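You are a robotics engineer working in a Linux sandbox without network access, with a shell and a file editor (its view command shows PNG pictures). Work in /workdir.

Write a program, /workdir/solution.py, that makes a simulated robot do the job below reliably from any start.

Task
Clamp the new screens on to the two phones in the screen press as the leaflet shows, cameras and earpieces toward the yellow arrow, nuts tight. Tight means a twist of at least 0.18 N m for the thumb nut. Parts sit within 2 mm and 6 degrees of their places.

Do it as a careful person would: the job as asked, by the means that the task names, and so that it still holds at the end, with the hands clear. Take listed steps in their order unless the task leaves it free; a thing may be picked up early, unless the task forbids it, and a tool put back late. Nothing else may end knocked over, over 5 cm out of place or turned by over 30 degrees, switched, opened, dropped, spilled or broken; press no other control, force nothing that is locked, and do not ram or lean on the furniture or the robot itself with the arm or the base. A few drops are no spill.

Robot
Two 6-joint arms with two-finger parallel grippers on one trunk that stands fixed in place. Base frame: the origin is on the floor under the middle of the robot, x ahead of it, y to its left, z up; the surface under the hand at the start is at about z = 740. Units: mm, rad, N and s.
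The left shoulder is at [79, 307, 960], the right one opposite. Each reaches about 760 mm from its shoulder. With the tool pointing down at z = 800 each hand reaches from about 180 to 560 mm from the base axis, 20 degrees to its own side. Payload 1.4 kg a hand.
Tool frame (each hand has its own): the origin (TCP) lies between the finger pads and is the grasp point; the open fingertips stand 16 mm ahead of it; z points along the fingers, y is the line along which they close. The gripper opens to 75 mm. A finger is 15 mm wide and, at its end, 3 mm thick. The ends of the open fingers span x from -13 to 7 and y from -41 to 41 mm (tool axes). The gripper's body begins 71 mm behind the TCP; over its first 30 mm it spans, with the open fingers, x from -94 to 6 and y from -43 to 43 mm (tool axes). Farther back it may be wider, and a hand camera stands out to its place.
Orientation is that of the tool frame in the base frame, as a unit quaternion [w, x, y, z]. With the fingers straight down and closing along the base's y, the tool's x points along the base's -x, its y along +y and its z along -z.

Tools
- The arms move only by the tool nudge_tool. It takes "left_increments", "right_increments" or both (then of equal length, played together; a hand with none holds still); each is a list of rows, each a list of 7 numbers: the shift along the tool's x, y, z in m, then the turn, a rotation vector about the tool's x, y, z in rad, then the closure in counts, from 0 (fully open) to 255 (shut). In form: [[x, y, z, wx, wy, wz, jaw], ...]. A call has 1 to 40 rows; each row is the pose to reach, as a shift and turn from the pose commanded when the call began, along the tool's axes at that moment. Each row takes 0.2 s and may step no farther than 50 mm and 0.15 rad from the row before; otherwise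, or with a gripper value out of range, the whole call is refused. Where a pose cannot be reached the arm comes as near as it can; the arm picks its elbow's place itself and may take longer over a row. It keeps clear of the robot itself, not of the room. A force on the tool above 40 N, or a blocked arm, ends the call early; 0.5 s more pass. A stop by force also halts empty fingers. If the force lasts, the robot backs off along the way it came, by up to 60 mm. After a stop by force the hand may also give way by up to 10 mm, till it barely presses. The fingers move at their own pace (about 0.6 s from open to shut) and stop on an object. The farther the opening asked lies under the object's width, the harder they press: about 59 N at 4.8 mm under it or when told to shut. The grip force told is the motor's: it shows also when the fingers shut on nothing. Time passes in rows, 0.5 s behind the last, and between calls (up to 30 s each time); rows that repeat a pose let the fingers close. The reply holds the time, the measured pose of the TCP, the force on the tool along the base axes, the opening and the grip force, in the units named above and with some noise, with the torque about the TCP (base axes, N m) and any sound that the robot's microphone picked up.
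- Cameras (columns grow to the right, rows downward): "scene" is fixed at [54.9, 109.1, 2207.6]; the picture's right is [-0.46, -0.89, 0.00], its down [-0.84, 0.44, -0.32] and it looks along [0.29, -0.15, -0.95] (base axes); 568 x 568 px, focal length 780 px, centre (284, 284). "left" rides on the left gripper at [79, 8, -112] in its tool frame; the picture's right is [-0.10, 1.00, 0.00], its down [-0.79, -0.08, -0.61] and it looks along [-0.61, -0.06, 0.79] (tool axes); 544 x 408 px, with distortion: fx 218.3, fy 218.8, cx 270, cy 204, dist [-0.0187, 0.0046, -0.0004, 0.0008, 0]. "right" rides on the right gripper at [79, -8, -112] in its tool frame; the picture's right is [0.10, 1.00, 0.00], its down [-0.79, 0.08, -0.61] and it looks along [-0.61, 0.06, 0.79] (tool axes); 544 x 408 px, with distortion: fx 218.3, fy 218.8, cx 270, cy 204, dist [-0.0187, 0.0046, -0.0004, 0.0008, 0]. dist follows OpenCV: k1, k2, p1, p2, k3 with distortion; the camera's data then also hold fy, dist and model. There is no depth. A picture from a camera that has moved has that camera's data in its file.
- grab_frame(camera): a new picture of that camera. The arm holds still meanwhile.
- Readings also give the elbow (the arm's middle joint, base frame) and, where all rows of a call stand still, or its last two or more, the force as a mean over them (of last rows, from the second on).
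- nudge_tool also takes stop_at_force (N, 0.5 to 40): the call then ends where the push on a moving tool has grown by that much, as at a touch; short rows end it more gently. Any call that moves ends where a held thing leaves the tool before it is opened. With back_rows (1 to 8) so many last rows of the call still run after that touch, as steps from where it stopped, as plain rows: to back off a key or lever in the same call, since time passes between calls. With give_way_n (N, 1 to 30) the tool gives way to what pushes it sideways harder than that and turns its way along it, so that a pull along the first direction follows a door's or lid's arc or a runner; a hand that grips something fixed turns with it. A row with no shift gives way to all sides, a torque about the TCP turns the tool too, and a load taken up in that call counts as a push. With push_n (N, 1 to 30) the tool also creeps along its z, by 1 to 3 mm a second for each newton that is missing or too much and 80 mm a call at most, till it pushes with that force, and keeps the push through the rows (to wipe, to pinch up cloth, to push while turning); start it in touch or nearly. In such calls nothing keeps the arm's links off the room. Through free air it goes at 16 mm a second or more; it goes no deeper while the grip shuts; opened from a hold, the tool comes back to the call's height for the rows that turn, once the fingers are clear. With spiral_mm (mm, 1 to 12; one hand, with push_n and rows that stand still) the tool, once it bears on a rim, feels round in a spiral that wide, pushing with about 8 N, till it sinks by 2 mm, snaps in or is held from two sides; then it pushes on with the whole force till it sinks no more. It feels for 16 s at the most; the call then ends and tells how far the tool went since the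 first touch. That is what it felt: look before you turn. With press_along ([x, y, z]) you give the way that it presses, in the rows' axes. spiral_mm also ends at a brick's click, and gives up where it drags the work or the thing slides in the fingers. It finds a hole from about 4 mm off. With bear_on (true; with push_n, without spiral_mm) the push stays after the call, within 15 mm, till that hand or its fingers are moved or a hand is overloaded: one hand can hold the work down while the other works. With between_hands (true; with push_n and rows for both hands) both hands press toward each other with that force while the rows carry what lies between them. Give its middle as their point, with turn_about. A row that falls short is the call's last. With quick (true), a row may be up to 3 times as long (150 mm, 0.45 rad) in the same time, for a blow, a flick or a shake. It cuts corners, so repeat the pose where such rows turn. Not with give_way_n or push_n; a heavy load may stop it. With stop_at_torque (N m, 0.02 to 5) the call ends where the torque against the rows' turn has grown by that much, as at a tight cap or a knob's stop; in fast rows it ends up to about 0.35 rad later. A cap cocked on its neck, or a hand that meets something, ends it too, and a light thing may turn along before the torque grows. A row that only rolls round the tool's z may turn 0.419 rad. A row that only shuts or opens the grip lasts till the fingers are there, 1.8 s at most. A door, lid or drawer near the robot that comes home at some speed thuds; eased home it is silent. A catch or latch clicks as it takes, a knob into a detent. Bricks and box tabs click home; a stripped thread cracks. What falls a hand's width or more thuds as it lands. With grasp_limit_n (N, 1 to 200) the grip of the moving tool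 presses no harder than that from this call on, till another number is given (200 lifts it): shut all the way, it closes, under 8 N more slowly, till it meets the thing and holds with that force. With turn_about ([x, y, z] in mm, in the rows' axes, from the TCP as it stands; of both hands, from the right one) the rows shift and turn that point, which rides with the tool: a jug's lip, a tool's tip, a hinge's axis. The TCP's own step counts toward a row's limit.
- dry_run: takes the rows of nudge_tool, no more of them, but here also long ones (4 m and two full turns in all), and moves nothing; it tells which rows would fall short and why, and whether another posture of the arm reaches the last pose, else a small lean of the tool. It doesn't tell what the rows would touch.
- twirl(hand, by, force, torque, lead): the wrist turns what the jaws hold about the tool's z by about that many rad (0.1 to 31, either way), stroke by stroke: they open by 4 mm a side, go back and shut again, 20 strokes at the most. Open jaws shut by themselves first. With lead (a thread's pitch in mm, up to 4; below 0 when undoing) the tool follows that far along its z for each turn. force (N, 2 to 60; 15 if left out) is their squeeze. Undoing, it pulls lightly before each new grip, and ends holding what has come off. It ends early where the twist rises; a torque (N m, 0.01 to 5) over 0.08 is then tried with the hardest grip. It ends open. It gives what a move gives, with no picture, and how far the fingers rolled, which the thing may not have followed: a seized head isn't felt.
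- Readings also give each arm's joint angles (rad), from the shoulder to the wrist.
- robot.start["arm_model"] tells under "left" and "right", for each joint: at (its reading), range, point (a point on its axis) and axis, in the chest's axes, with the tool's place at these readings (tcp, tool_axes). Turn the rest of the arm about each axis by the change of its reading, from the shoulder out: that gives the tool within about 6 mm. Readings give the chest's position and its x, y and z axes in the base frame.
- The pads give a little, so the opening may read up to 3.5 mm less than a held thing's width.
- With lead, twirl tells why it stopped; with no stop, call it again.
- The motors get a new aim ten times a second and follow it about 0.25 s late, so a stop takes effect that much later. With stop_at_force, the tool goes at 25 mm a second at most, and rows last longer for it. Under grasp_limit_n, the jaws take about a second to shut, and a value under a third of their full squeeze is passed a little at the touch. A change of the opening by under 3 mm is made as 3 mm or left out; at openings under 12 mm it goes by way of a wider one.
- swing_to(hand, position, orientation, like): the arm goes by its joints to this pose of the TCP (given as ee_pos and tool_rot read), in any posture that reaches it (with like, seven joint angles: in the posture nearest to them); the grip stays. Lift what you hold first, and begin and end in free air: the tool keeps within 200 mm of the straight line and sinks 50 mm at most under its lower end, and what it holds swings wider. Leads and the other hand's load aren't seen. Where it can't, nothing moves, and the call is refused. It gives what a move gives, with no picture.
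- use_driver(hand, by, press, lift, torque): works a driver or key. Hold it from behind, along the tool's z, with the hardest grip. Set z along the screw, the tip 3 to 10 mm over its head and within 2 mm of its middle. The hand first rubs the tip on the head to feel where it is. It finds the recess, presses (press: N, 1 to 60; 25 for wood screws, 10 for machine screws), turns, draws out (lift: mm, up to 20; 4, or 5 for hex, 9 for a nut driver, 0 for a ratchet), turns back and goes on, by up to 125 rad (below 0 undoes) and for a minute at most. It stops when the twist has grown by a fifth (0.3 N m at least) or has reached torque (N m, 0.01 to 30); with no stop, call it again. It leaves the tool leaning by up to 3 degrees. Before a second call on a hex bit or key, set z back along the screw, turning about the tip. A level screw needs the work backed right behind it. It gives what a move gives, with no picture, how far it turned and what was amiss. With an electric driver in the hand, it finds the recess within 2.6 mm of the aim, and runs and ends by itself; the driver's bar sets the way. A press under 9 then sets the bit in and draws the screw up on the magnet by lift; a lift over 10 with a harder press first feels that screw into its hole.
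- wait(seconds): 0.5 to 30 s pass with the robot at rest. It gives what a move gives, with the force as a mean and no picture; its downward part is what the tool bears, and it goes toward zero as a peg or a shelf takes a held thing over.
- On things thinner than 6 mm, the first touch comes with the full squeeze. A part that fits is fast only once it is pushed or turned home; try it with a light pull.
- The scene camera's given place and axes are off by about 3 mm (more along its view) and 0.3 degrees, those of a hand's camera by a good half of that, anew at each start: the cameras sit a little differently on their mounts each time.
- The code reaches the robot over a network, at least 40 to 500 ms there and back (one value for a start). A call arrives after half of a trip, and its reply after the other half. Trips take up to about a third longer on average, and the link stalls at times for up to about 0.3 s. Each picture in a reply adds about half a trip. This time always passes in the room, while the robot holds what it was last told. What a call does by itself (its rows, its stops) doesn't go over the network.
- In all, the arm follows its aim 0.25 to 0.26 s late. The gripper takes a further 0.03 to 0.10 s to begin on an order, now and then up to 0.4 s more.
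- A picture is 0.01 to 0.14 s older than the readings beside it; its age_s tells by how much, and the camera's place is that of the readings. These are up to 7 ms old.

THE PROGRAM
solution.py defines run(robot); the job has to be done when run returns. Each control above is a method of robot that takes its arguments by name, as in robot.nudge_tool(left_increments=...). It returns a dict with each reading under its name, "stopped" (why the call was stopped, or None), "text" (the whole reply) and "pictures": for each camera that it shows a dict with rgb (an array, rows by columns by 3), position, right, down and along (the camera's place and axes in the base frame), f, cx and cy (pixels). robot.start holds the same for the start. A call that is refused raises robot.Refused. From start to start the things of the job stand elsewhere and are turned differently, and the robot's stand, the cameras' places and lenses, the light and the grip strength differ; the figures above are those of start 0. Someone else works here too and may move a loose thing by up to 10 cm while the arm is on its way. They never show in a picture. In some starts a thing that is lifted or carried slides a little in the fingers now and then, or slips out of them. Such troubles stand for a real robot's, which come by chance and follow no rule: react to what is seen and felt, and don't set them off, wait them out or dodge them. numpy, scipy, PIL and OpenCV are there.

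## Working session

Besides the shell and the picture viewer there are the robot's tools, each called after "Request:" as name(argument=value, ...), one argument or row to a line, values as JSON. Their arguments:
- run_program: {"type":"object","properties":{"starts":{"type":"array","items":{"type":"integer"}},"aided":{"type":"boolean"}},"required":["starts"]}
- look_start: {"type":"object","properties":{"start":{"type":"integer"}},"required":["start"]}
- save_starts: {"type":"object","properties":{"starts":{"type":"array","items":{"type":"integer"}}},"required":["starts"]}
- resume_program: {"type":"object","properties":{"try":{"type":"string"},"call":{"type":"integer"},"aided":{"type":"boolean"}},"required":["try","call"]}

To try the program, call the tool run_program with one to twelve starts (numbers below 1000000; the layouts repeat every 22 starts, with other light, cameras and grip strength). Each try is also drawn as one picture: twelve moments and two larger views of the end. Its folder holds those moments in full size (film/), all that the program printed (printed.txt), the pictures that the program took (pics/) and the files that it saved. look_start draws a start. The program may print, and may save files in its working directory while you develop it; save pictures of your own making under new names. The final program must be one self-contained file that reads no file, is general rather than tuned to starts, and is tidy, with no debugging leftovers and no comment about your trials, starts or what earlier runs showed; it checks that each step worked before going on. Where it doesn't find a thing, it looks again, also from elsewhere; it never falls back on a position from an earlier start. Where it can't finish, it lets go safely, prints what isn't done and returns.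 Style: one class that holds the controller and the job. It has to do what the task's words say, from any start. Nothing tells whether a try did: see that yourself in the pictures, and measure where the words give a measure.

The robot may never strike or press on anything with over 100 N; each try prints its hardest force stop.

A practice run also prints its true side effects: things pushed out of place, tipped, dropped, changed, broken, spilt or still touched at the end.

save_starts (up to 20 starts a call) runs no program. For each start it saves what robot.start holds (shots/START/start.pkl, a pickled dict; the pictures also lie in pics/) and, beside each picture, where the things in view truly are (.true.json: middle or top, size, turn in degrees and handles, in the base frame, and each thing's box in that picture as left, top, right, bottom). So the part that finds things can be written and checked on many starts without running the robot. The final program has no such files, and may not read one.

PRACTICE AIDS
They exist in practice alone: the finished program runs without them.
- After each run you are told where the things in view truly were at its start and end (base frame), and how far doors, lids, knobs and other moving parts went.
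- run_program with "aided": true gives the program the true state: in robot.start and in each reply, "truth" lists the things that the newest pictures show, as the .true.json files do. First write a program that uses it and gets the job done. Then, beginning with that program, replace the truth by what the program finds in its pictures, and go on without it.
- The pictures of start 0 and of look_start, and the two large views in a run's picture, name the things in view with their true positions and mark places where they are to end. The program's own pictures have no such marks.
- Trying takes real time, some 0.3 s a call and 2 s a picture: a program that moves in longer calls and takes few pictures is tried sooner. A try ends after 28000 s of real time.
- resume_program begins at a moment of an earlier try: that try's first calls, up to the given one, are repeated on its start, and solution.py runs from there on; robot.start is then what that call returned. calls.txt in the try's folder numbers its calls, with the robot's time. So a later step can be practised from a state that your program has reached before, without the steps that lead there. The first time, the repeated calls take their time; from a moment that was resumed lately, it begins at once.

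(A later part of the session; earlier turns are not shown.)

View /workdir/v/leaf.png

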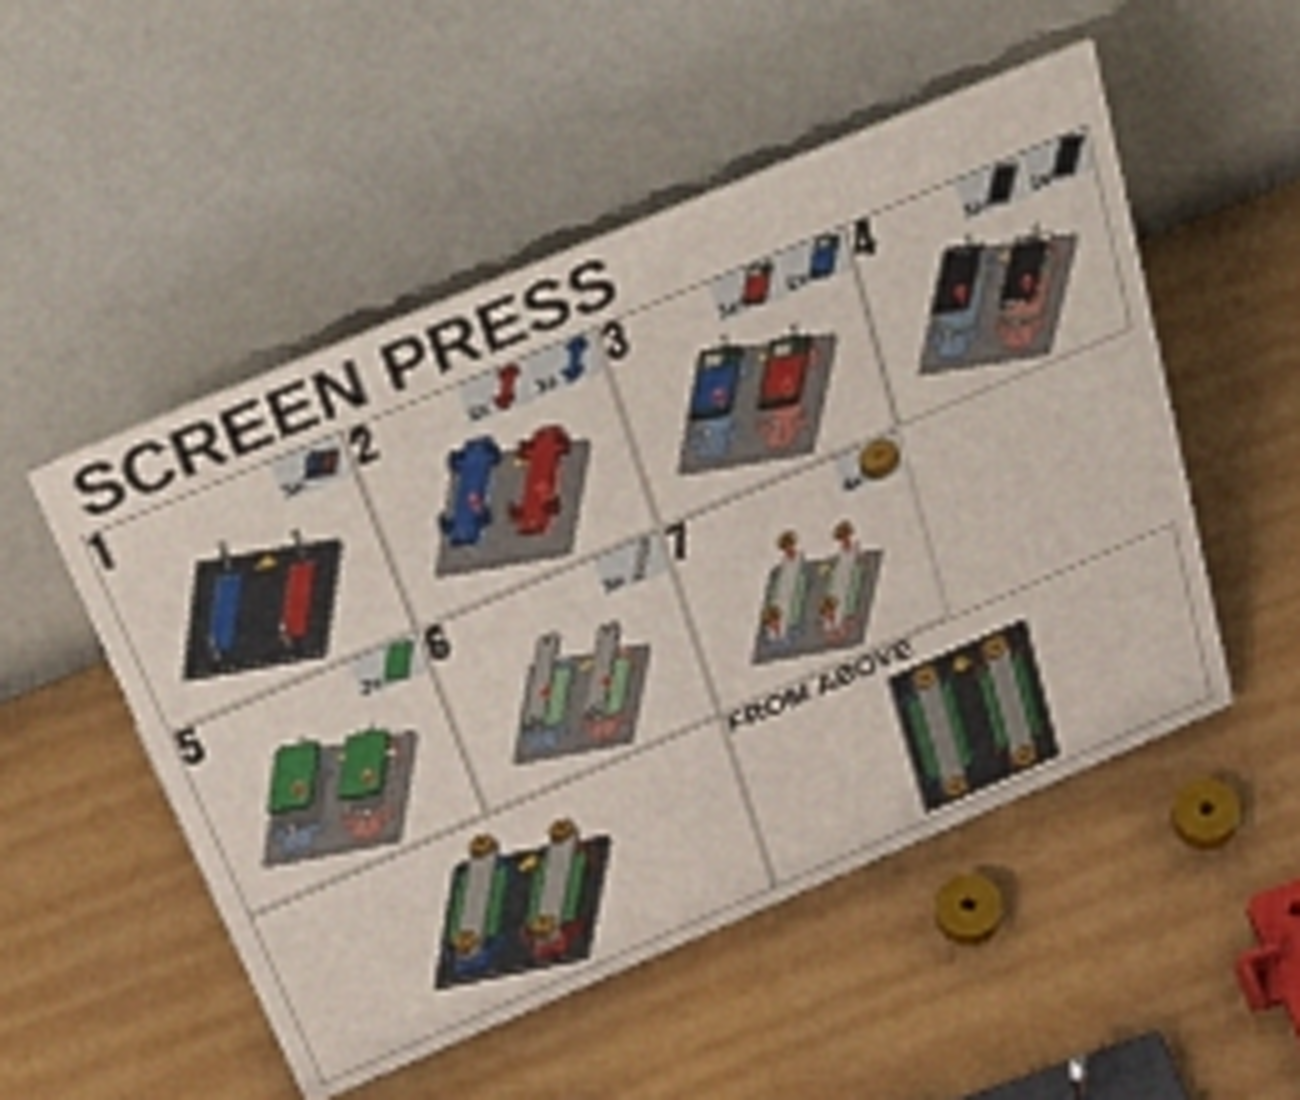

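View /workdir/v/sc0.png

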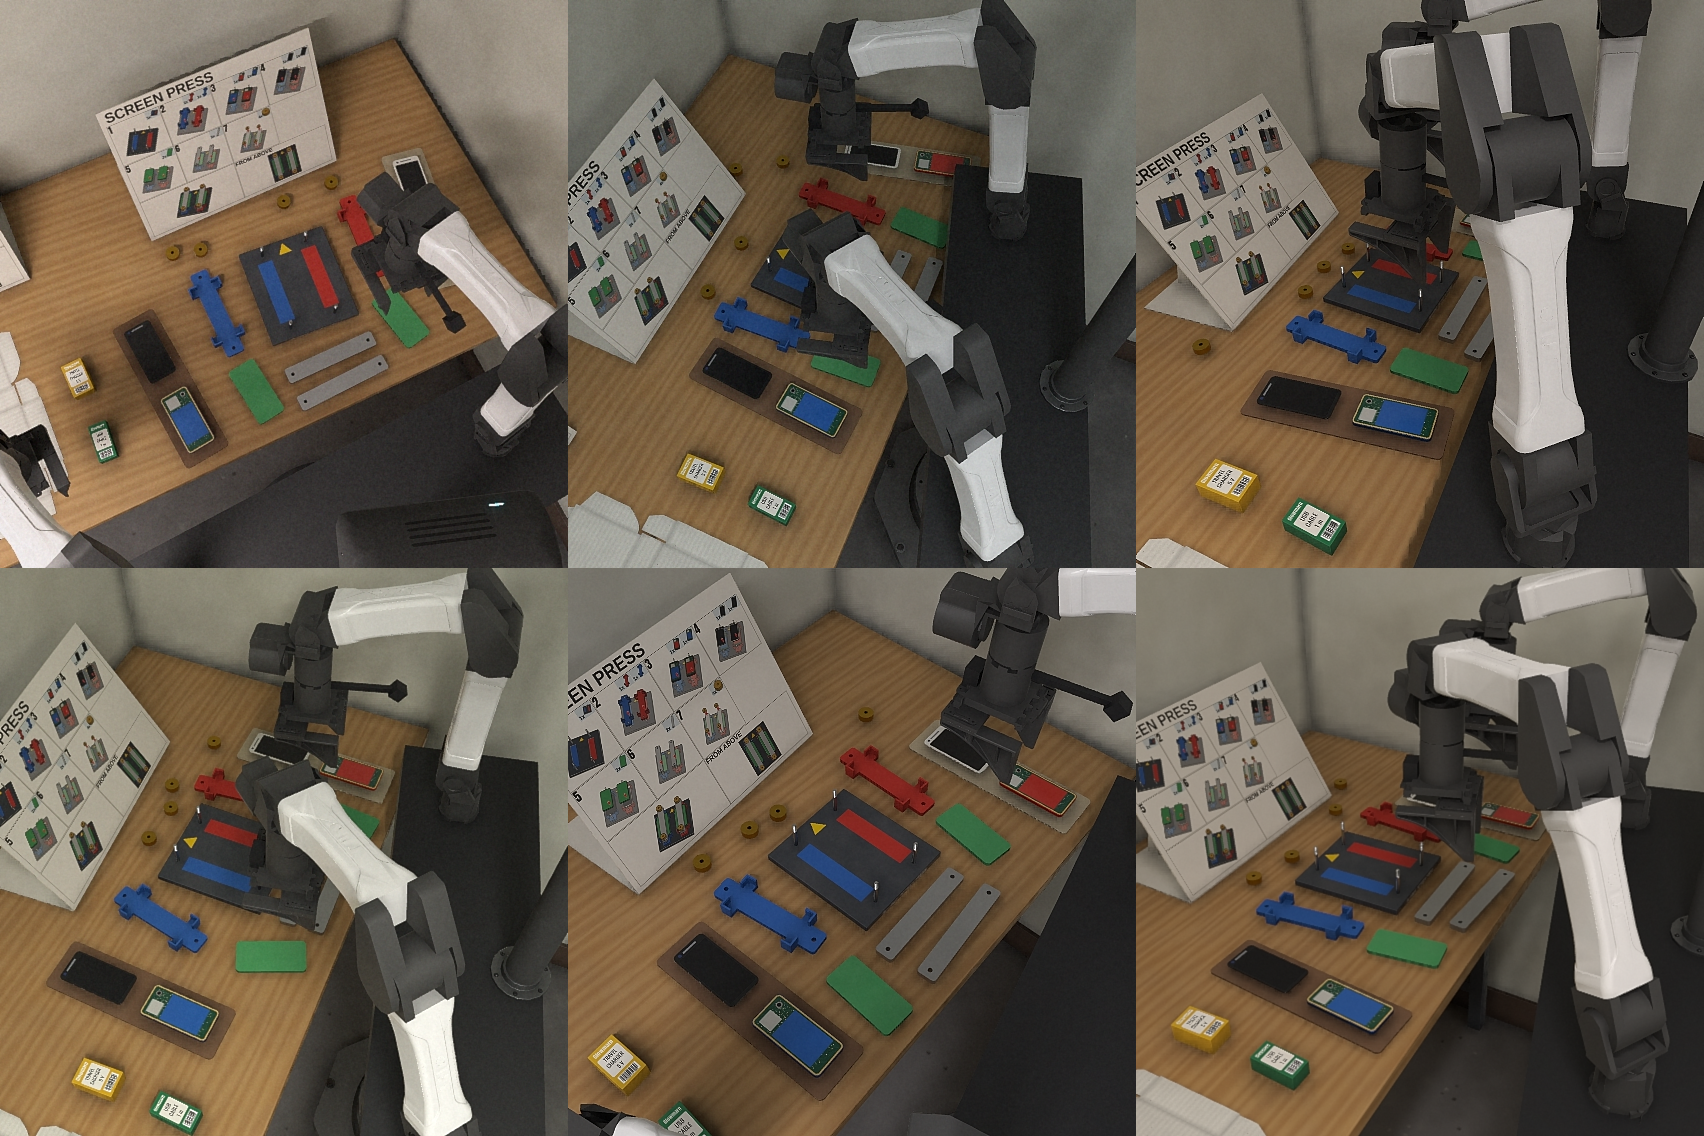

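View /workdir/v/sc1.png

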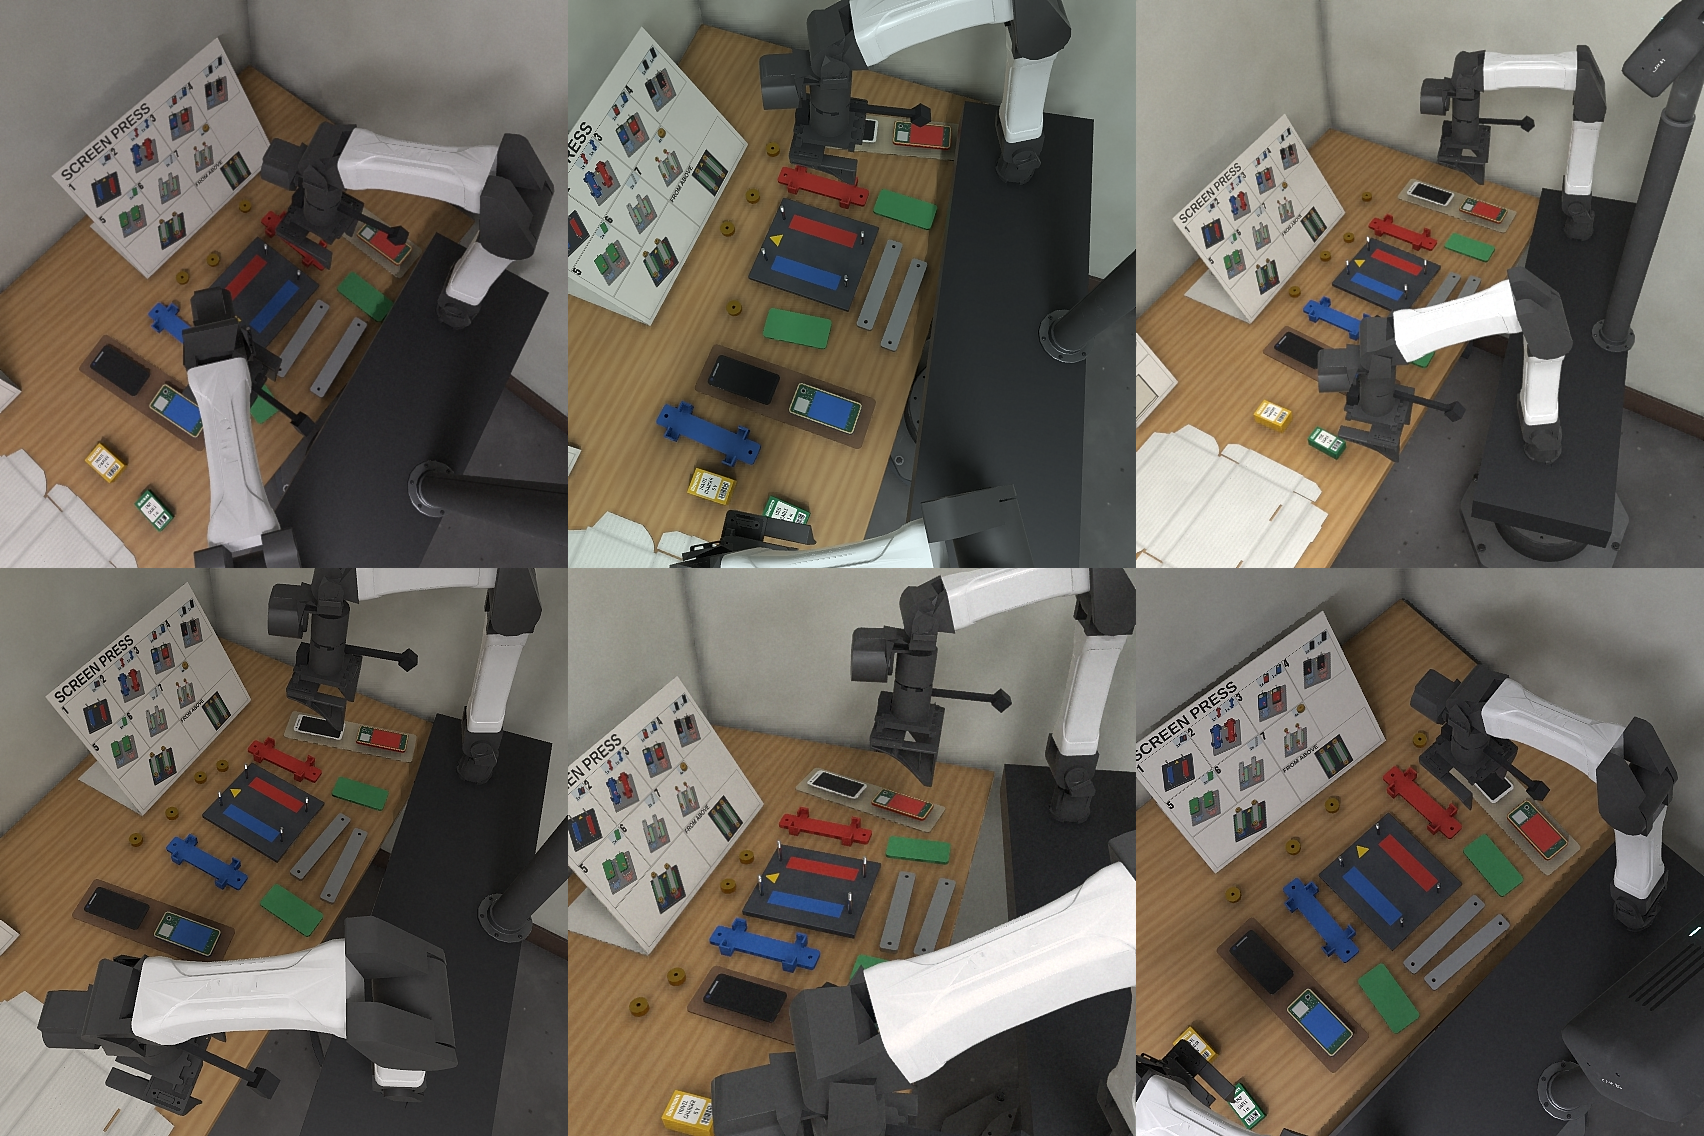

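View /workdir/v/sc2.png

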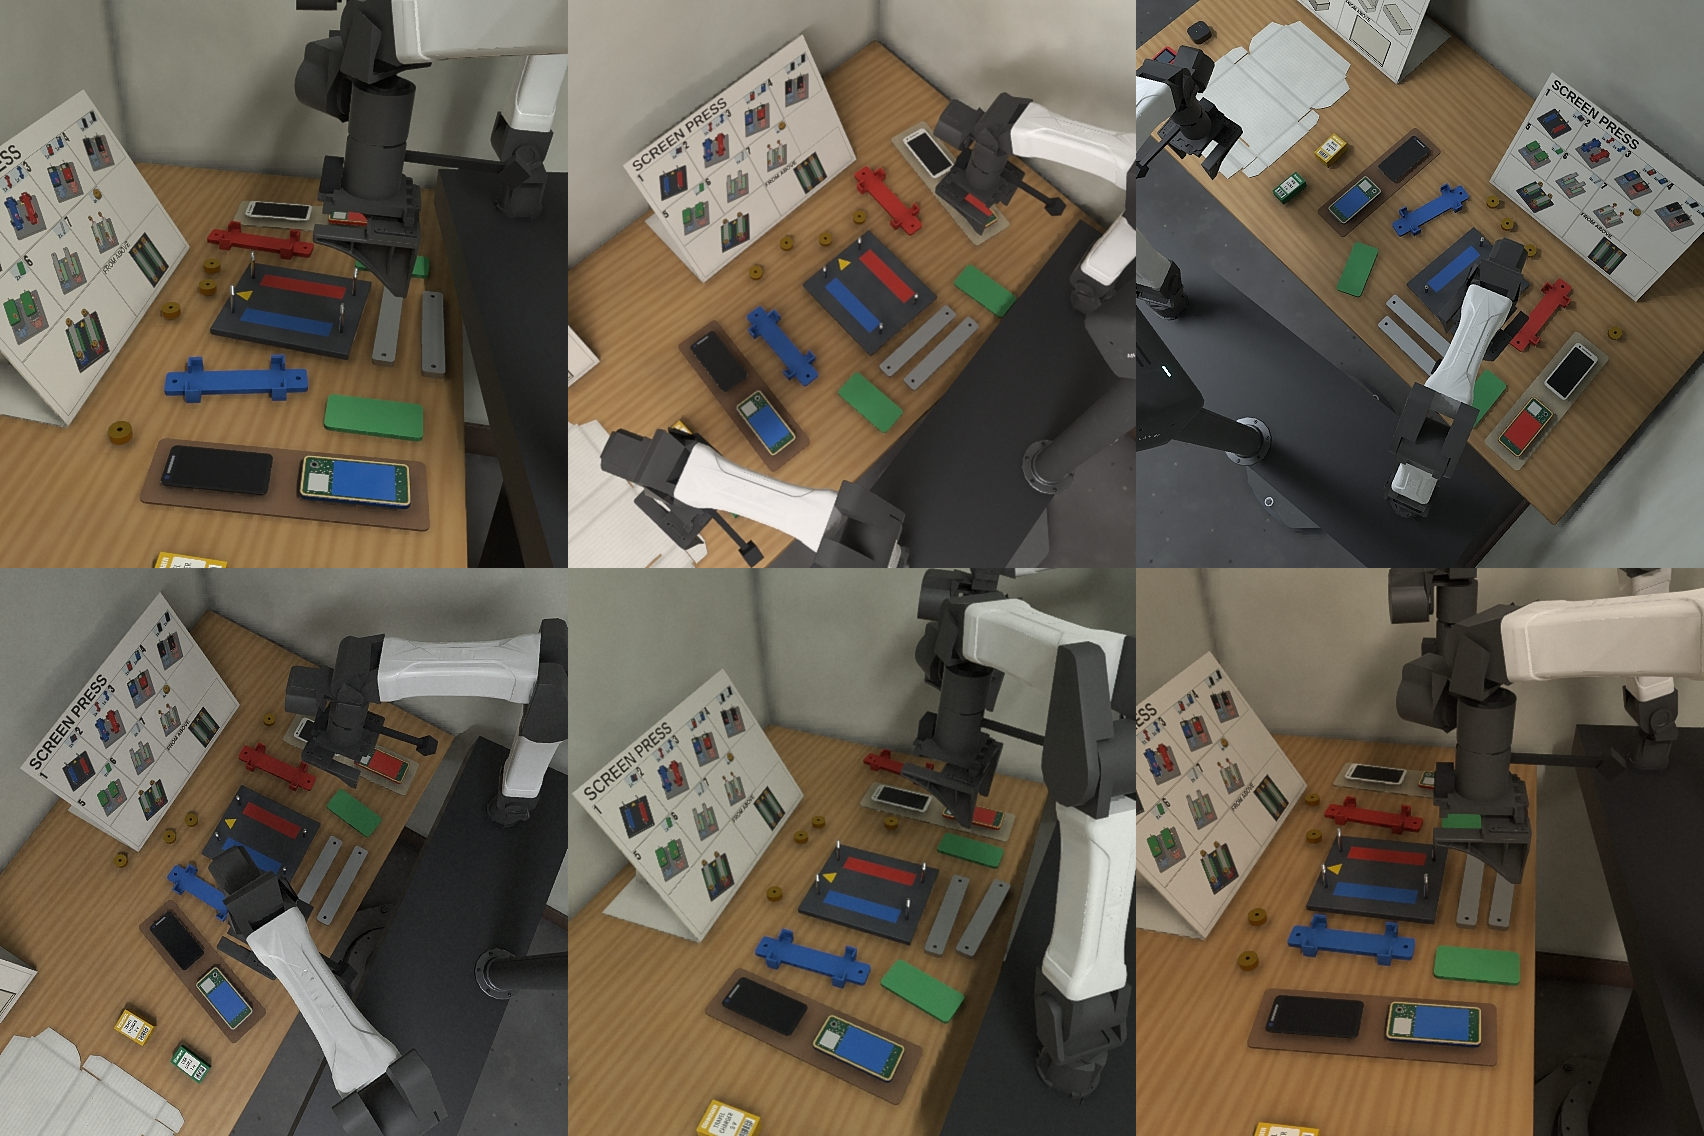

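View /workdir/v/sc3.png

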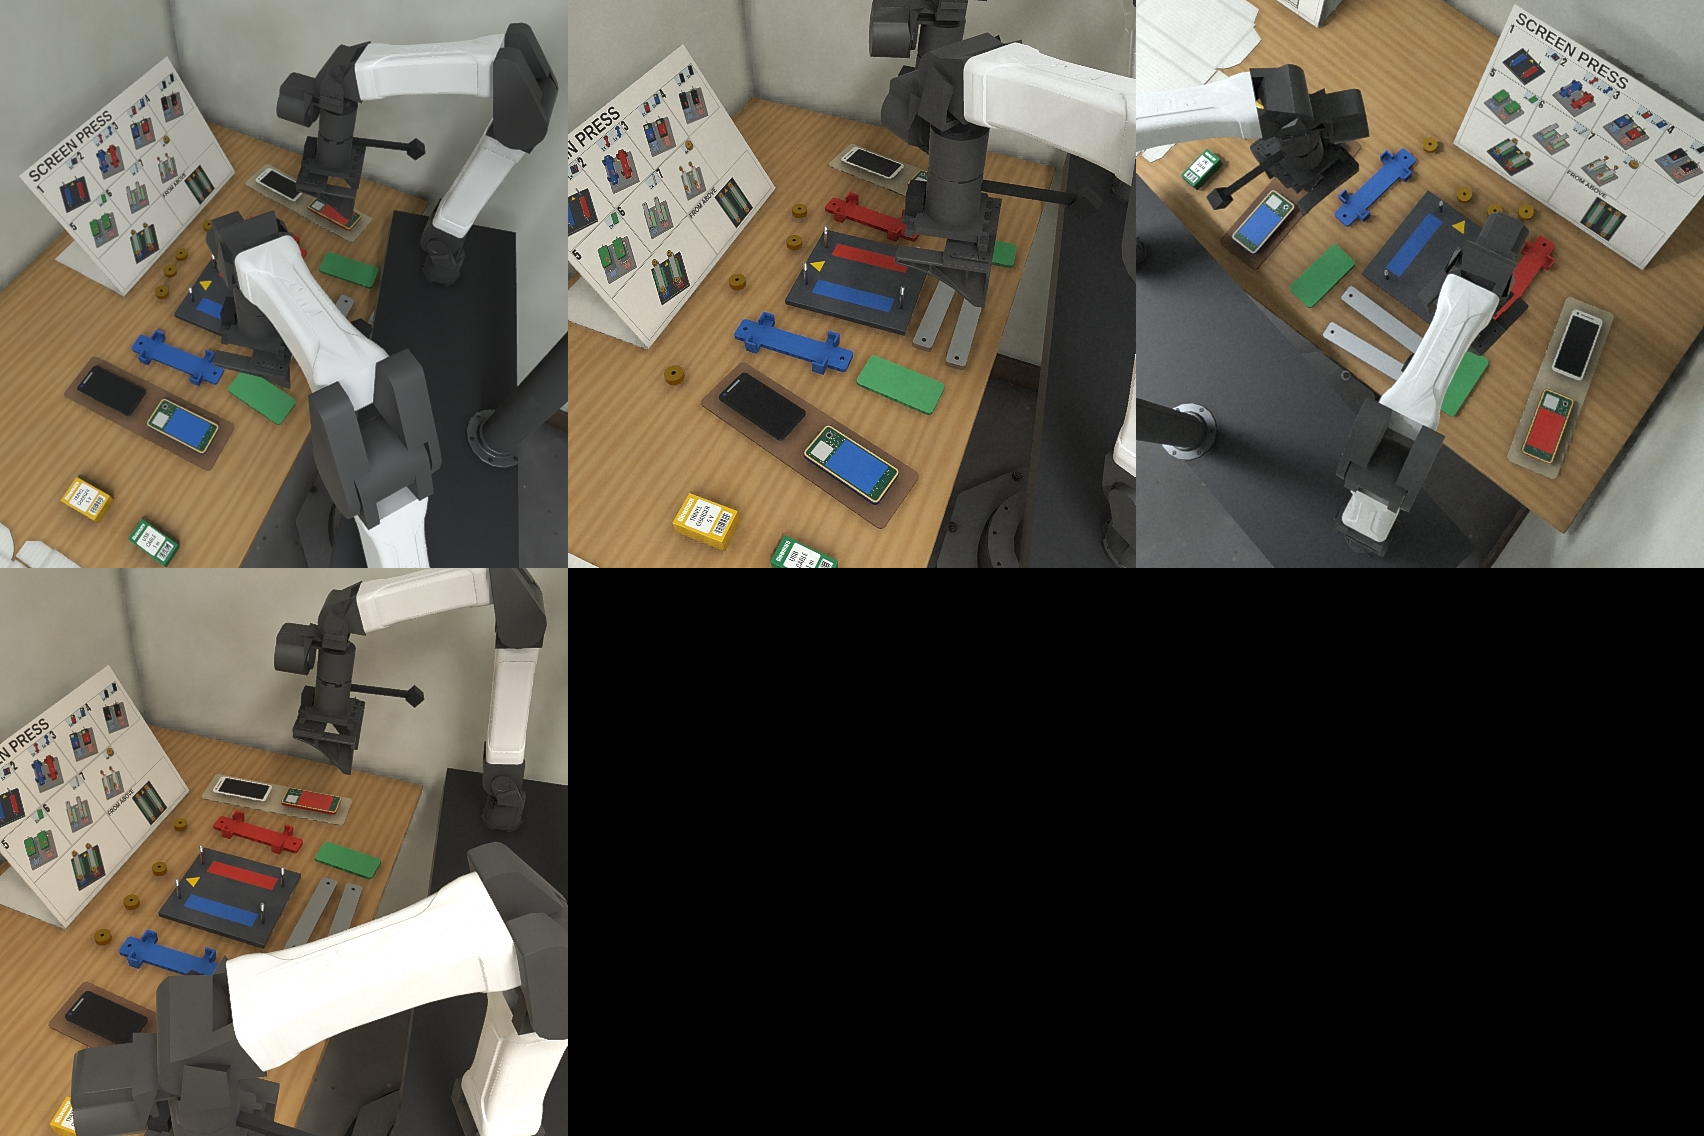

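Request:
look_start(
  start=4,
)

```text
clock: 0.0
left_ee_pos: [302.3, 392.0, 949.7]
left_tool_rot: [-0.007, -0.003, 1.0, 0.009]
left_wrist_force: [0.7, -0.3, 0.0]
left_moment: [0.0, 0.02, 0.01]
left_gripper_width: 75.0
left_grasp_force: 0.0
left_joint angles: [-0.3, 0.126, 0.0, 1.815, 1.21, 1.592, -0.293]
left_elbow: [110.9, 316.0, 1222.1]
right_ee_pos: [277.8, -278.7, 979.2]
right_tool_rot: [0.002, -0.001, 1.0, 0.007]
right_wrist_force: [0.1, 0.0, -0.4]
right_moment: [0.02, 0.0, 0.0]
right_gripper_width: 75.0
right_grasp_force: 0.0
right_joint angles: [0.073, -0.038, 0.0, 1.866, 1.311, 1.559, 0.072]
right_elbow: [70.0, -299.2, 1224.0]
chest position: [0.0, -0.1, 960.1]
chest axes: [[1.0, 0.0, 0.0], [0.0, 1.0, 0.0], [0.0, 0.0, 1.0]]
pictures: runs/003_start4/pics/000_scene.png, runs/003_start4/pics/000_right.png, runs/003_start4/pics/000_left.png
```

View /workdir/runs/003_start4/pics/000_scene.png

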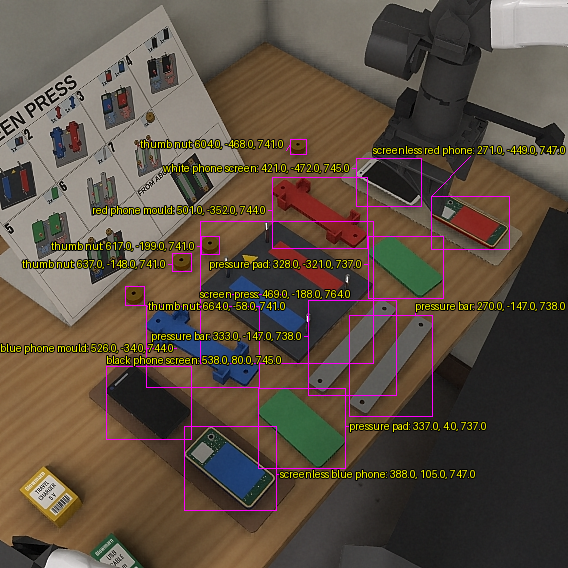

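```bash
cd /workdir; python3 -c "
import json,pickle,numpy as np,cv2
np.set_printoptions(precision=3,suppress=True)
for i in range(22):
    s=pickle.load(open(f'shots/{i}/start.pkl','rb'))
    p=s['pictures']['scene']; l=s['pictures']['left']; r=s['pictures']['right']
    d=json.load(open(f'/workdir/shots/{i}/pics/000_scene.true.json'))['things']
    c=np.array(d[0]['centre'])
    print(i,p['position'],p['along'],p['f'],'mm/px %.2f'%(np.linalg.norm(c-p['position'])/p['f']), l['f'],l['cx'],l['cy'],l['rgb'].shape, l.get('dist'), r['f'],r['rgb'].shape, p.get('dist'))
im=pickle.load(open('shots/12/start.pkl','rb'))['pictures']['scene']['rgb']
cv2.imwrite('v/a.png',cv2.resize(im[190:540,100:470],None,fx=4,fy=4,interpolation=cv2.INTER_CUBIC)[:,:,::-1])
"
```

```text
0 [  54.9  109.1 2207.6] [ 0.287 -0.15  -0.946] 780.3 mm/px 1.95 218.3 270.0 204.0 (408, 544, 3) [-0.019  0.005 -0.     0.001  0.   ] 218.3 (408, 544, 3) None
1 [ 242.4  459.9 1919.9] [ 0.07  -0.491 -0.868] 698.3 mm/px 1.92 218.3 270.0 204.0 (408, 544, 3) [-0.019  0.005 -0.     0.001  0.   ] 218.3 (408, 544, 3) None
2 [  72.   577.5 1374.4] [ 0.28  -0.732 -0.621] 532.6 mm/px 1.88 218.3 270.0 204.0 (408, 544, 3) [-0.019  0.005 -0.     0.001  0.   ] 218.3 (408, 544, 3) None
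3 [ 213.9  553.8 1901.7] [ 0.102 -0.558 -0.824] 758.0 mm/px 1.81 218.3 270.0 204.0 (408, 544, 3) [-0.019  0.005 -0.     0.001  0.   ] 218.3 (408, 544, 3) None
4 [ 131.2  404.1 1675.3] [ 0.292 -0.516 -0.805] 745.7 mm/px 1.53 218.3 270.0 204.0 (408, 544, 3) [-0.019  0.005 -0.     0.001  0.   ] 218.3 (408, 544, 3) None
5 [ 141.7  907.2 1548.5] [ 0.194 -0.809 -0.555] 780.3 mm/px 1.77 218.3 270.0 204.0 (408, 544, 3) [-0.019  0.005 -0.     0.001  0.   ] 218.3 (408, 544, 3) None
6 [ 190.9   91.9 1768.8] [ 0.175 -0.279 -0.944] 501.8 mm/px 2.11 218.3 270.0 204.0 (408, 544, 3) [-0.019  0.005 -0.     0.001  0.   ] 218.3 (408, 544, 3) None
7 [ 248.5  317.1 1759.3] [ 0.063 -0.357 -0.932] 585.4 mm/px 1.86 218.3 270.0 204.0 (408, 544, 3) [-0.019  0.005 -0.     0.001  0.   ] 218.3 (408, 544, 3) None
8 [ 103.1 1082.3 2125.7] [ 0.164 -0.653 -0.739] 780.3 mm/px 2.39 218.3 270.0 204.0 (408, 544, 3) [-0.019  0.005 -0.     0.001  0.   ] 218.3 (408, 544, 3) None
9 [ 171.7  454.5 1644.9] [ 0.184 -0.48  -0.858] 514.8 mm/px 2.13 218.3 270.0 204.0 (408, 544, 3) [-0.019  0.005 -0.     0.001  0.   ] 218.3 (408, 544, 3) None
10 [ 314.3  636.6 1571.6] [ 0.089 -0.741 -0.666] 665.3 mm/px 1.75 218.3 270.0 204.0 (408, 544, 3) [-0.019  0.005 -0.     0.001  0.   ] 218.3 (408, 544, 3) None
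11 [  75.8  205.2 2125.1] [ 0.233 -0.241 -0.942] 780.3 mm/px 1.83 218.3 270.0 204.0 (408, 544, 3) [-0.019  0.005 -0.     0.001  0.   ] 218.3 (408, 544, 3) None
12 [ 356.8  627.1 1346.3] [ 0.052 -0.818 -0.573] 669.1 mm/px 1.47 218.3 270.0 204.0 (408, 544, 3) [-0.019  0.005 -0.     0.001  0.   ] 218.3 (408, 544, 3) None
13 [  62.1  391.3 2162. ] [ 0.249 -0.313 -0.916] 780.3 mm/px 1.94 218.3 270.0 204.0 (408, 544, 3) [-0.019  0.005 -0.     0.001  0.   ] 218.3 (408, 544, 3) None
14 [  76.8 -315.6 2153.5] [ 0.232  0.178 -0.956] 679.1 mm/px 2.14 218.3 270.0 204.0 (408, 544, 3) [-0.019  0.005 -0.     0.001  0.   ] 218.3 (408, 544, 3) None
15 [ 294.9  196.6 1746.5] [ 0.123 -0.235 -0.964] 475.8 mm/px 2.14 218.3 270.0 204.0 (408, 544, 3) [-0.019  0.005 -0.     0.001  0.   ] 218.3 (408, 544, 3) None
16 [ 131.5  694.7 1477.1] [ 0.33  -0.659 -0.676] 581.0 mm/px 1.73 218.3 270.0 204.0 (408, 544, 3) [-0.019  0.005 -0.     0.001  0.   ] 218.3 (408, 544, 3) None
17 [ 404.8  634.5 1391. ] [ 0.043 -0.778 -0.627] 599.8 mm/px 1.61 218.3 270.0 204.0 (408, 544, 3) [-0.019  0.005 -0.     0.001  0.   ] 218.3 (408, 544, 3) None
18 [ 206.9  331.4 1632.6] [ 0.141 -0.557 -0.819] 520.3 mm/px 2.00 218.3 270.0 204.0 (408, 544, 3) [-0.019  0.005 -0.     0.001  0.   ] 218.3 (408, 544, 3) None
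19 [ 269.2  623.8 1507.8] [ 0.198 -0.661 -0.724] 638.4 mm/px 1.62 218.3 270.0 204.0 (408, 544, 3) [-0.019  0.005 -0.     0.001  0.   ] 218.3 (408, 544, 3) None
20 [ 162.5 -308.5 2085.8] [ 0.174  0.184 -0.967] 770.4 mm/px 1.78 218.3 270.0 204.0 (408, 544, 3) [-0.019  0.005 -0.     0.001  0.   ] 218.3 (408, 544, 3) None
21 [ 204.3  636.3 1587.8] [ 0.185 -0.706 -0.684] 643.7 mm/px 1.78 218.3 270.0 204.0 (408, 544, 3) [-0.019  0.005 -0.     0.001  0.   ] 218.3 (408, 544, 3) None
```

View /workdir/v/a.png

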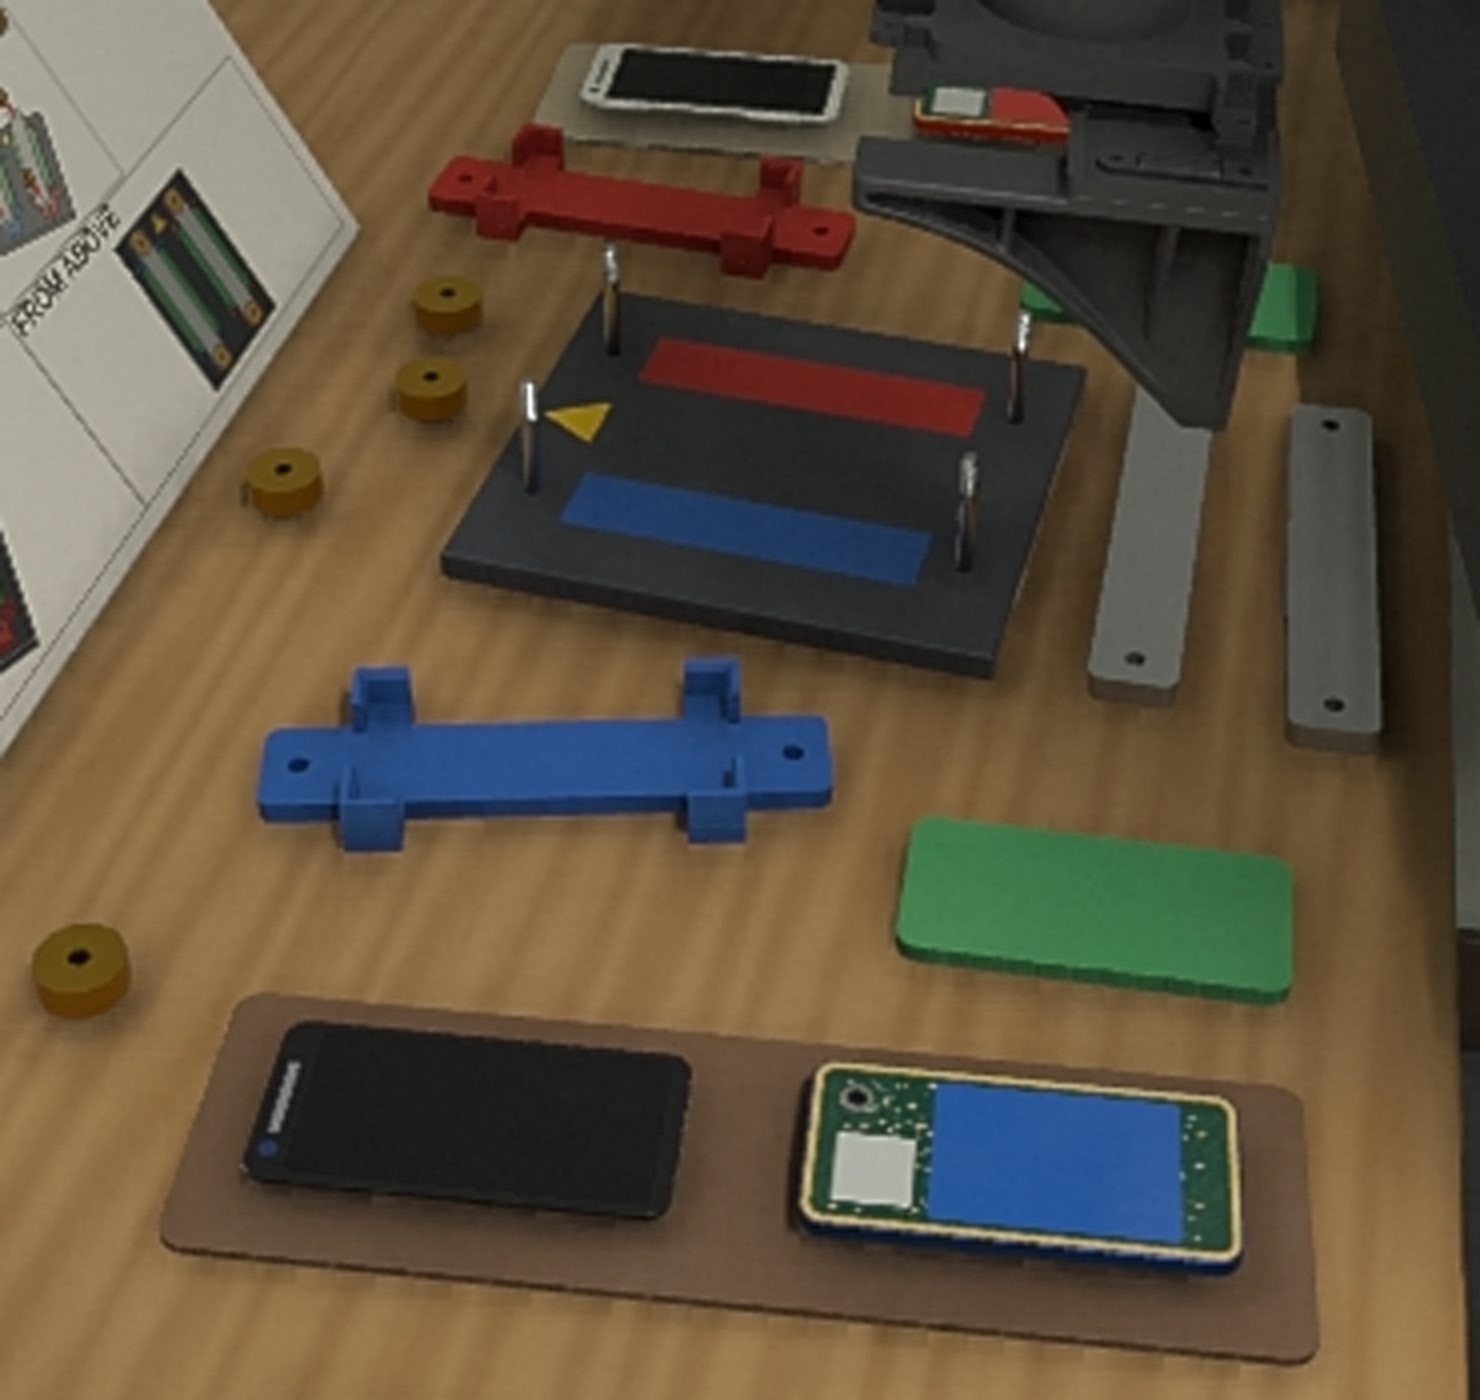

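```bash
cd /workdir; cat > kin.py <<'E'
import numpy as np
from scipy.spatial.transform import Rotation as Rot
def rv(v): return Rot.from_rotvec(v).as_matrix()
def T(R=np.eye(3),p=(0,0,0)):
    M=np.eye(4); M[:3,:3]=R; M[:3,3]=p; return M
def fk_model(m,q,chest=(0,0,960)):
    M=np.eye(4); pts=[];ax=[]
    for i in range(7):
        a=np.array(m['axis'][i]); p=np.array(m['point'][i])
        pts.append(M[:3,:3]@p+M[:3,3]+chest); ax.append(M[:3,:3]@a)
        if np.linalg.norm(a)<.5: continue
        R=rv(a/np.linalg.norm(a)*(q[i]-m['at'][i])); M=M@T(R,p-R@p)
    return T(p=chest)@M@T(np.array(m['tool_axes']).T,m['tcp']),np.array(pts),np.array(ax)
E
python3 -c "
from kin import *
import pickle
np.set_printoptions(precision=3,suppress=True,linewidth=150)
for i in (0,1,5,8):
  s=pickle.load(open(f'shots/{i}/start.pkl','rb'))
  for h in ('left','right'):
    m=s['arm_model'][h]
    M,p,a=fk_model(m,[0,0,0,np.pi/2,0,np.pi/2,0],np.zeros(3))
    print(i,h); 
    if i<2: print(np.hstack([p,a])); 
    print(M[:3])
    q=s[h+'_tool_rot']; R=Rot.from_quat(q[1:]+q[:1]).as_matrix()
    print(np.abs(R-np.array(m['tool_axes']).T).max(), np.array(m['tcp'])+s['chest position']-s[h+'_ee_pos'])
"
cat > solution.py <<'E'
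import numpy as np, time, pickle
def run(robot):
    def show(r,tag):
        print('-----',tag,time.time()-t0, list(r.get('pictures',{}).keys())); print(r['text'])
    t0=time.time()
    print([m for m in dir(robot) if not m.startswith('_')])
    print(robot.start.keys())
    r=robot.nudge_tool(right_increments=[[0,0,0,0,0,0,0]]); show(r,'zero'); print(r.keys())
    r=robot.nudge_tool(right_increments=[[-0.02*k,0.02*k,0.02*k,0,0,0,0] for k in range(1,6)]); show(r,'move')
    r=robot.grab_frame(camera='right'); show(r,'frame'); print(r.keys()); print(r.get('truth'))
    r=robot.wait(seconds=1); show(r,'wait')
    r=robot.dry_run(right_increments=[[-0.02*k,0,0,0,0,0,0] for k in range(1,15)]); show(r,'dry'); print(r.keys())
    r=robot.swing_to(hand='right',position=[450,-150,880],orientation=[0,0,1,0]); show(r,'swing')
    r=robot.grab_frame(camera='right'); show(r,'frame')
    r=robot.nudge_tool(right_increments=[[-0.02*k,0,0,0,0,0,128] for k in range(1,7)]); show(r,'move far')
    r=robot.grab_frame(camera='right'); show(r,'frame')
    r=robot.grab_frame(camera='scene'); show(r,'frame')
E
```

```text
0 left
[[ 60.    300.    -40.9     0.      0.     -1.   ]
 [ 79.981 299.975  -0.     -0.      1.      0.   ]
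 [ 79.981 299.975  -0.      0.      0.      0.   ]
 [ 79.992 300.021 263.998  -0.      1.     -0.   ]
 [325.005 299.947 323.93   -0.      1.      0.   ]
 [398.944 300.041 363.474   0.      0.      1.   ]
 [434.311 300.001 323.928  -1.      0.      0.   ]]
[[ -0.     -0.      1.    565.253]
 [ -0.      1.     -0.    300.031]
 [ -1.     -0.     -0.    279.885]]
0.0009283094484819144 [ 0.1  0.2 -0.4]
0 right
[[  60.    -300.     -40.9      0.       0.       1.   ]
 [  80.008 -300.019    0.      -0.       1.       0.   ]
 [  80.008 -300.019    0.       0.       0.       0.   ]
 [  80.002 -299.962  263.958   -0.       1.      -0.   ]
 [ 324.997 -299.933  324.019   -0.       1.      -0.   ]
 [ 399.036 -300.023  363.52     0.      -0.      -1.   ]
 [ 434.307 -299.995  324.006    1.       0.       0.   ]]
[[   0.      -0.       1.     565.351]
 [  -0.       1.       0.    -299.957]
 [  -1.      -0.       0.     279.99 ]]
0.0011067034570199814 [ 0.1  0.3 -0.3]
1 left
[[ 60.    300.    -40.9     0.      0.     -1.   ]
 [ 80.066 299.981   0.     -0.      1.      0.   ]
 [ 80.066 299.981   0.      0.      0.      0.   ]
 [ 80.049 299.979 263.966  -0.      1.     -0.   ]
 [325.025 300.015 323.982  -0.      1.     -0.   ]
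 [399.012 300.009 363.457  -0.     -0.      1.   ]
 [434.338 299.973 323.996  -1.      0.     -0.   ]]
[[  0.     -0.      1.    565.311]
 [  0.      1.     -0.    300.031]
 [ -1.      0.      0.    279.982]]
0.0007584047868792777 [-0.1  0.1  0.2]
1 right
[[  60.    -300.     -40.9      0.       0.       1.   ]
 [  80.021 -299.993   -0.       0.       1.       0.   ]
 [  80.021 -299.993   -0.       0.       0.       0.   ]
 [  80.005 -300.009  263.991    0.       1.       0.   ]
 [ 325.001 -299.976  324.034    0.       1.       0.   ]
 [ 399.091 -300.04   363.564    0.      -0.      -1.   ]
 [ 434.308 -299.999  324.015    1.      -0.       0.   ]]
[[   0.       0.       1.     565.352]
 [  -0.       1.      -0.    -300.001]
 [  -1.      -0.       0.     279.988]]
0.0005168164015434441 [-0.1  0.1  0. ]
5 left
[[ -0.     -0.      1.    565.241]
 [  0.      1.      0.    300.003]
 [ -1.      0.     -0.    279.901]]
0.0015156381546977474 [ 0.2 -0.1 -0.3]
5 right
[[   0.      -0.       1.     565.351]
 [   0.       1.       0.    -299.994]
 [  -1.      -0.       0.     279.99 ]]
0.000900339988440392 [ 0.1  0.  -0.3]
8 left
[[  0.     -0.      1.    565.219]
 [  0.      1.      0.    300.065]
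 [ -1.     -0.      0.    280.   ]]
0.0014302566989619434 [0.1 0.  0.1]
8 right
[[   0.       0.       1.     565.3  ]
 [   0.       1.      -0.    -299.982]
 [  -1.       0.       0.     280.057]]
0.0009001079980560343 [-0.2  0.   0. ]
```

Request:
run_program(
  starts=[0],
  aided=true,
)

```text
start 0: the program ran to its end; ended at 7 s after 10 calls; force stops 0; side effects: none; picture: runs/004_start0/film.png
truly, at the start (base frame, mm): screen press middle [492.0, -148.0, 771.0], turned -97.0 degrees; blue phone mould middle [515.0, 20.0, 751.0], turned -92.0 degrees; screenless blue phone middle [349.0, 159.0, 754.0], turned -87.0 degrees; black phone screen middle [501.0, 168.0, 752.0], turned -87.0 degrees; pressure pad middle [340.0, 21.0, 744.0], turned -85.0 degrees; pressure bar middle [278.0, -133.0, 745.0], turned 0.0 degrees; red phone mould middle [524.0, -315.0, 751.0], turned -98.0 degrees; screenless red phone middle [429.0, -431.0, 754.0], turned -102.0 degrees; white phone screen middle [578.0, -463.0, 752.0], turned -102.0 degrees; pressure pad middle [341.0, -296.0, 744.0], turned -81.0 degrees; pressure bar middle [333.0, -136.0, 745.0], turned -3.0 degrees; thumb nut middle [665.0, 45.0, 748.0], turned -115.0 degrees; thumb nut middle [646.0, -8.0, 748.0], turned -46.0 degrees; thumb nut middle [664.0, -205.0, 748.0], turned 51.0 degrees; thumb nut middle [657.0, -312.0, 748.0], turned 178.0 degrees; return box right front ear middle [368.0, 414.0, 742.0], turned to 0.0 degrees (shut 90.0, open 0.0)
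truly, at the end (base frame, mm): screen press middle [492.0, -148.0, 771.0], turned -97.0 degrees; blue phone mould middle [515.0, 20.0, 751.0], turned -92.0 degrees; screenless blue phone middle [349.0, 159.0, 754.0], turned -87.0 degrees; black phone screen middle [501.0, 168.0, 752.0], turned -87.0 degrees; pressure pad middle [340.0, 21.0, 744.0], turned -85.0 degrees; pressure bar middle [278.0, -133.0, 745.0], turned 0.0 degrees; red phone mould middle [524.0, -315.0, 751.0], turned -98.0 degrees; screenless red phone middle [429.0, -431.0, 754.0], turned -102.0 degrees; white phone screen middle [578.0, -463.0, 752.0], turned -102.0 degrees; pressure pad middle [341.0, -296.0, 744.0], turned -81.0 degrees; pressure bar middle [333.0, -136.0, 745.0], turned -3.0 degrees; thumb nut middle [665.0, 45.0, 748.0], turned -115.0 degrees; thumb nut middle [646.0, -8.0, 748.0], turned -46.0 degrees; thumb nut middle [664.0, -205.0, 748.0], turned 51.0 degrees; thumb nut middle [657.0, -312.0, 748.0], turned 178.0 degrees; return box right front ear middle [368.0, 414.0, 742.0], turned to 0.0 degrees (shut 90.0, open 0.0)
truly, parts that move: return box right front ear turns from 90 (shut) to 0 (open) degrees: 0 at the start, 0 to 0 on the way, 0 at the end
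.3, -3.1, -0.2]
right_mean force: [-4.9, -2.32, -1.15]
right_moment: [0.01, 0.07, 0.05]
right_gripper_width: 74.9
right_grasp_force: 0.0
right_joint angles: [0.372, 0.579, 0.0, 1.307, 1.244, 1.555, 0.367]
right_elbow: [213.1, -239.9, 1181.1]
chest position: [-0.0, 0.2, 959.8]
chest axes: [[1.0, 0.0, 0.0], [0.0, 1.0, 0.0], [0.0, 0.0, 1.0]]
----- dry 2.0280563831329346 []
right hand would fall short: row 4, 5, 6, 7, 8, 9, 10, 11, 12, 13, 14 (row 4: joint 4 at its end (1 is at the shoulder); short by 7.0 mm and 0.0 rad; no clear posture reaches the last pose from here)
dict_keys(['stopped', 'text', 'right hand would fall short', 'truth', 'pictures'])
----- swing 2.445641040802002 []
clock: 5.5
left_ee_pos: [293.3, 411.9, 957.2]
left_tool_rot: [-0.006, -0.002, 1.0, 0.006]
left_wrist_force: [-0.9, 0.1, -0.3]
left_moment: [0.01, -0.02, 0.0]
left_gripper_width: 74.9
left_grasp_force: 0.0
left_joint angles: [-0.375, 0.113, 0.0, 1.799, 1.236, 1.587, -0.37]
left_elbow: [105.9, 318.0, 1221.9]
right_ee_pos: [445.7, -147.9, 883.6]
right_tool_rot: [-0.002, 0.0, 1.0, 0.003]
right_wrist_force: [-8.5, -2.4, -1.2]
right_moment: [0.0, 0.01, -0.08]
right_gripper_width: 74.9
right_grasp_force: 0.1
right_joint angles: [0.337, 0.775, 0.0, 1.133, 1.232, 1.564, 0.339]
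right_elbow: [253.0, -231.9, 1148.1]
chest position: [-0.0, 0.2, 959.8]
chest axes: [[1.0, 0.0, 0.0], [0.0, 1.0, 0.0], [0.0, 0.0, 1.0]]
----- frame 2.918484687805176 ['right']
taken
----- move far 3.4120733737945557 []
clock: 7.0
left_ee_pos: [293.3, 411.9, 957.2]
left_tool_rot: [-0.006, -0.002, 1.0, 0.006]
left_wrist_force: [-0.1, -0.2, 0.2]
left_moment: [0.02, 0.02, 0.0]
left_gripper_width: 74.9
left_grasp_force: 0.0
left_joint angles: [-0.375, 0.113, 0.0, 1.799, 1.236, 1.587, -0.37]
left_elbow: [105.9, 318.0, 1221.9]
right_ee_pos: [512.5, -143.4, 882.7]
right_tool_rot: [0.027, 0.003, 1.0, 0.011]
right_wrist_force: [-10.4, -2.6, -2.3]
right_moment: [0.19, -0.27, -0.05]
right_gripper_width: 37.1
right_grasp_force: 0.0
right_joint angles: [0.304, 1.141, 0.0, 0.449, 1.492, 1.566, 0.309]
right_elbow: [308.0, -222.0, 1069.9]
right hand out of reach, approached as far as the arm can: row 3 (row 3: joint 4 at its end (1 is at the shoulder); short by 8.0 mm and 0.0 rad)
right joints allow a turn about the tool's z of: [1.745, -2.443]
chest position: [-0.0, 0.2, 959.8]
chest axes: [[1.0, 0.0, 0.0], [0.0, 1.0, 0.0], [0.0, 0.0, 1.0]]
----- frame 3.7746329307556152 ['right']
taken
----- frame 4.153987407684326 ['scene']
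taken
```

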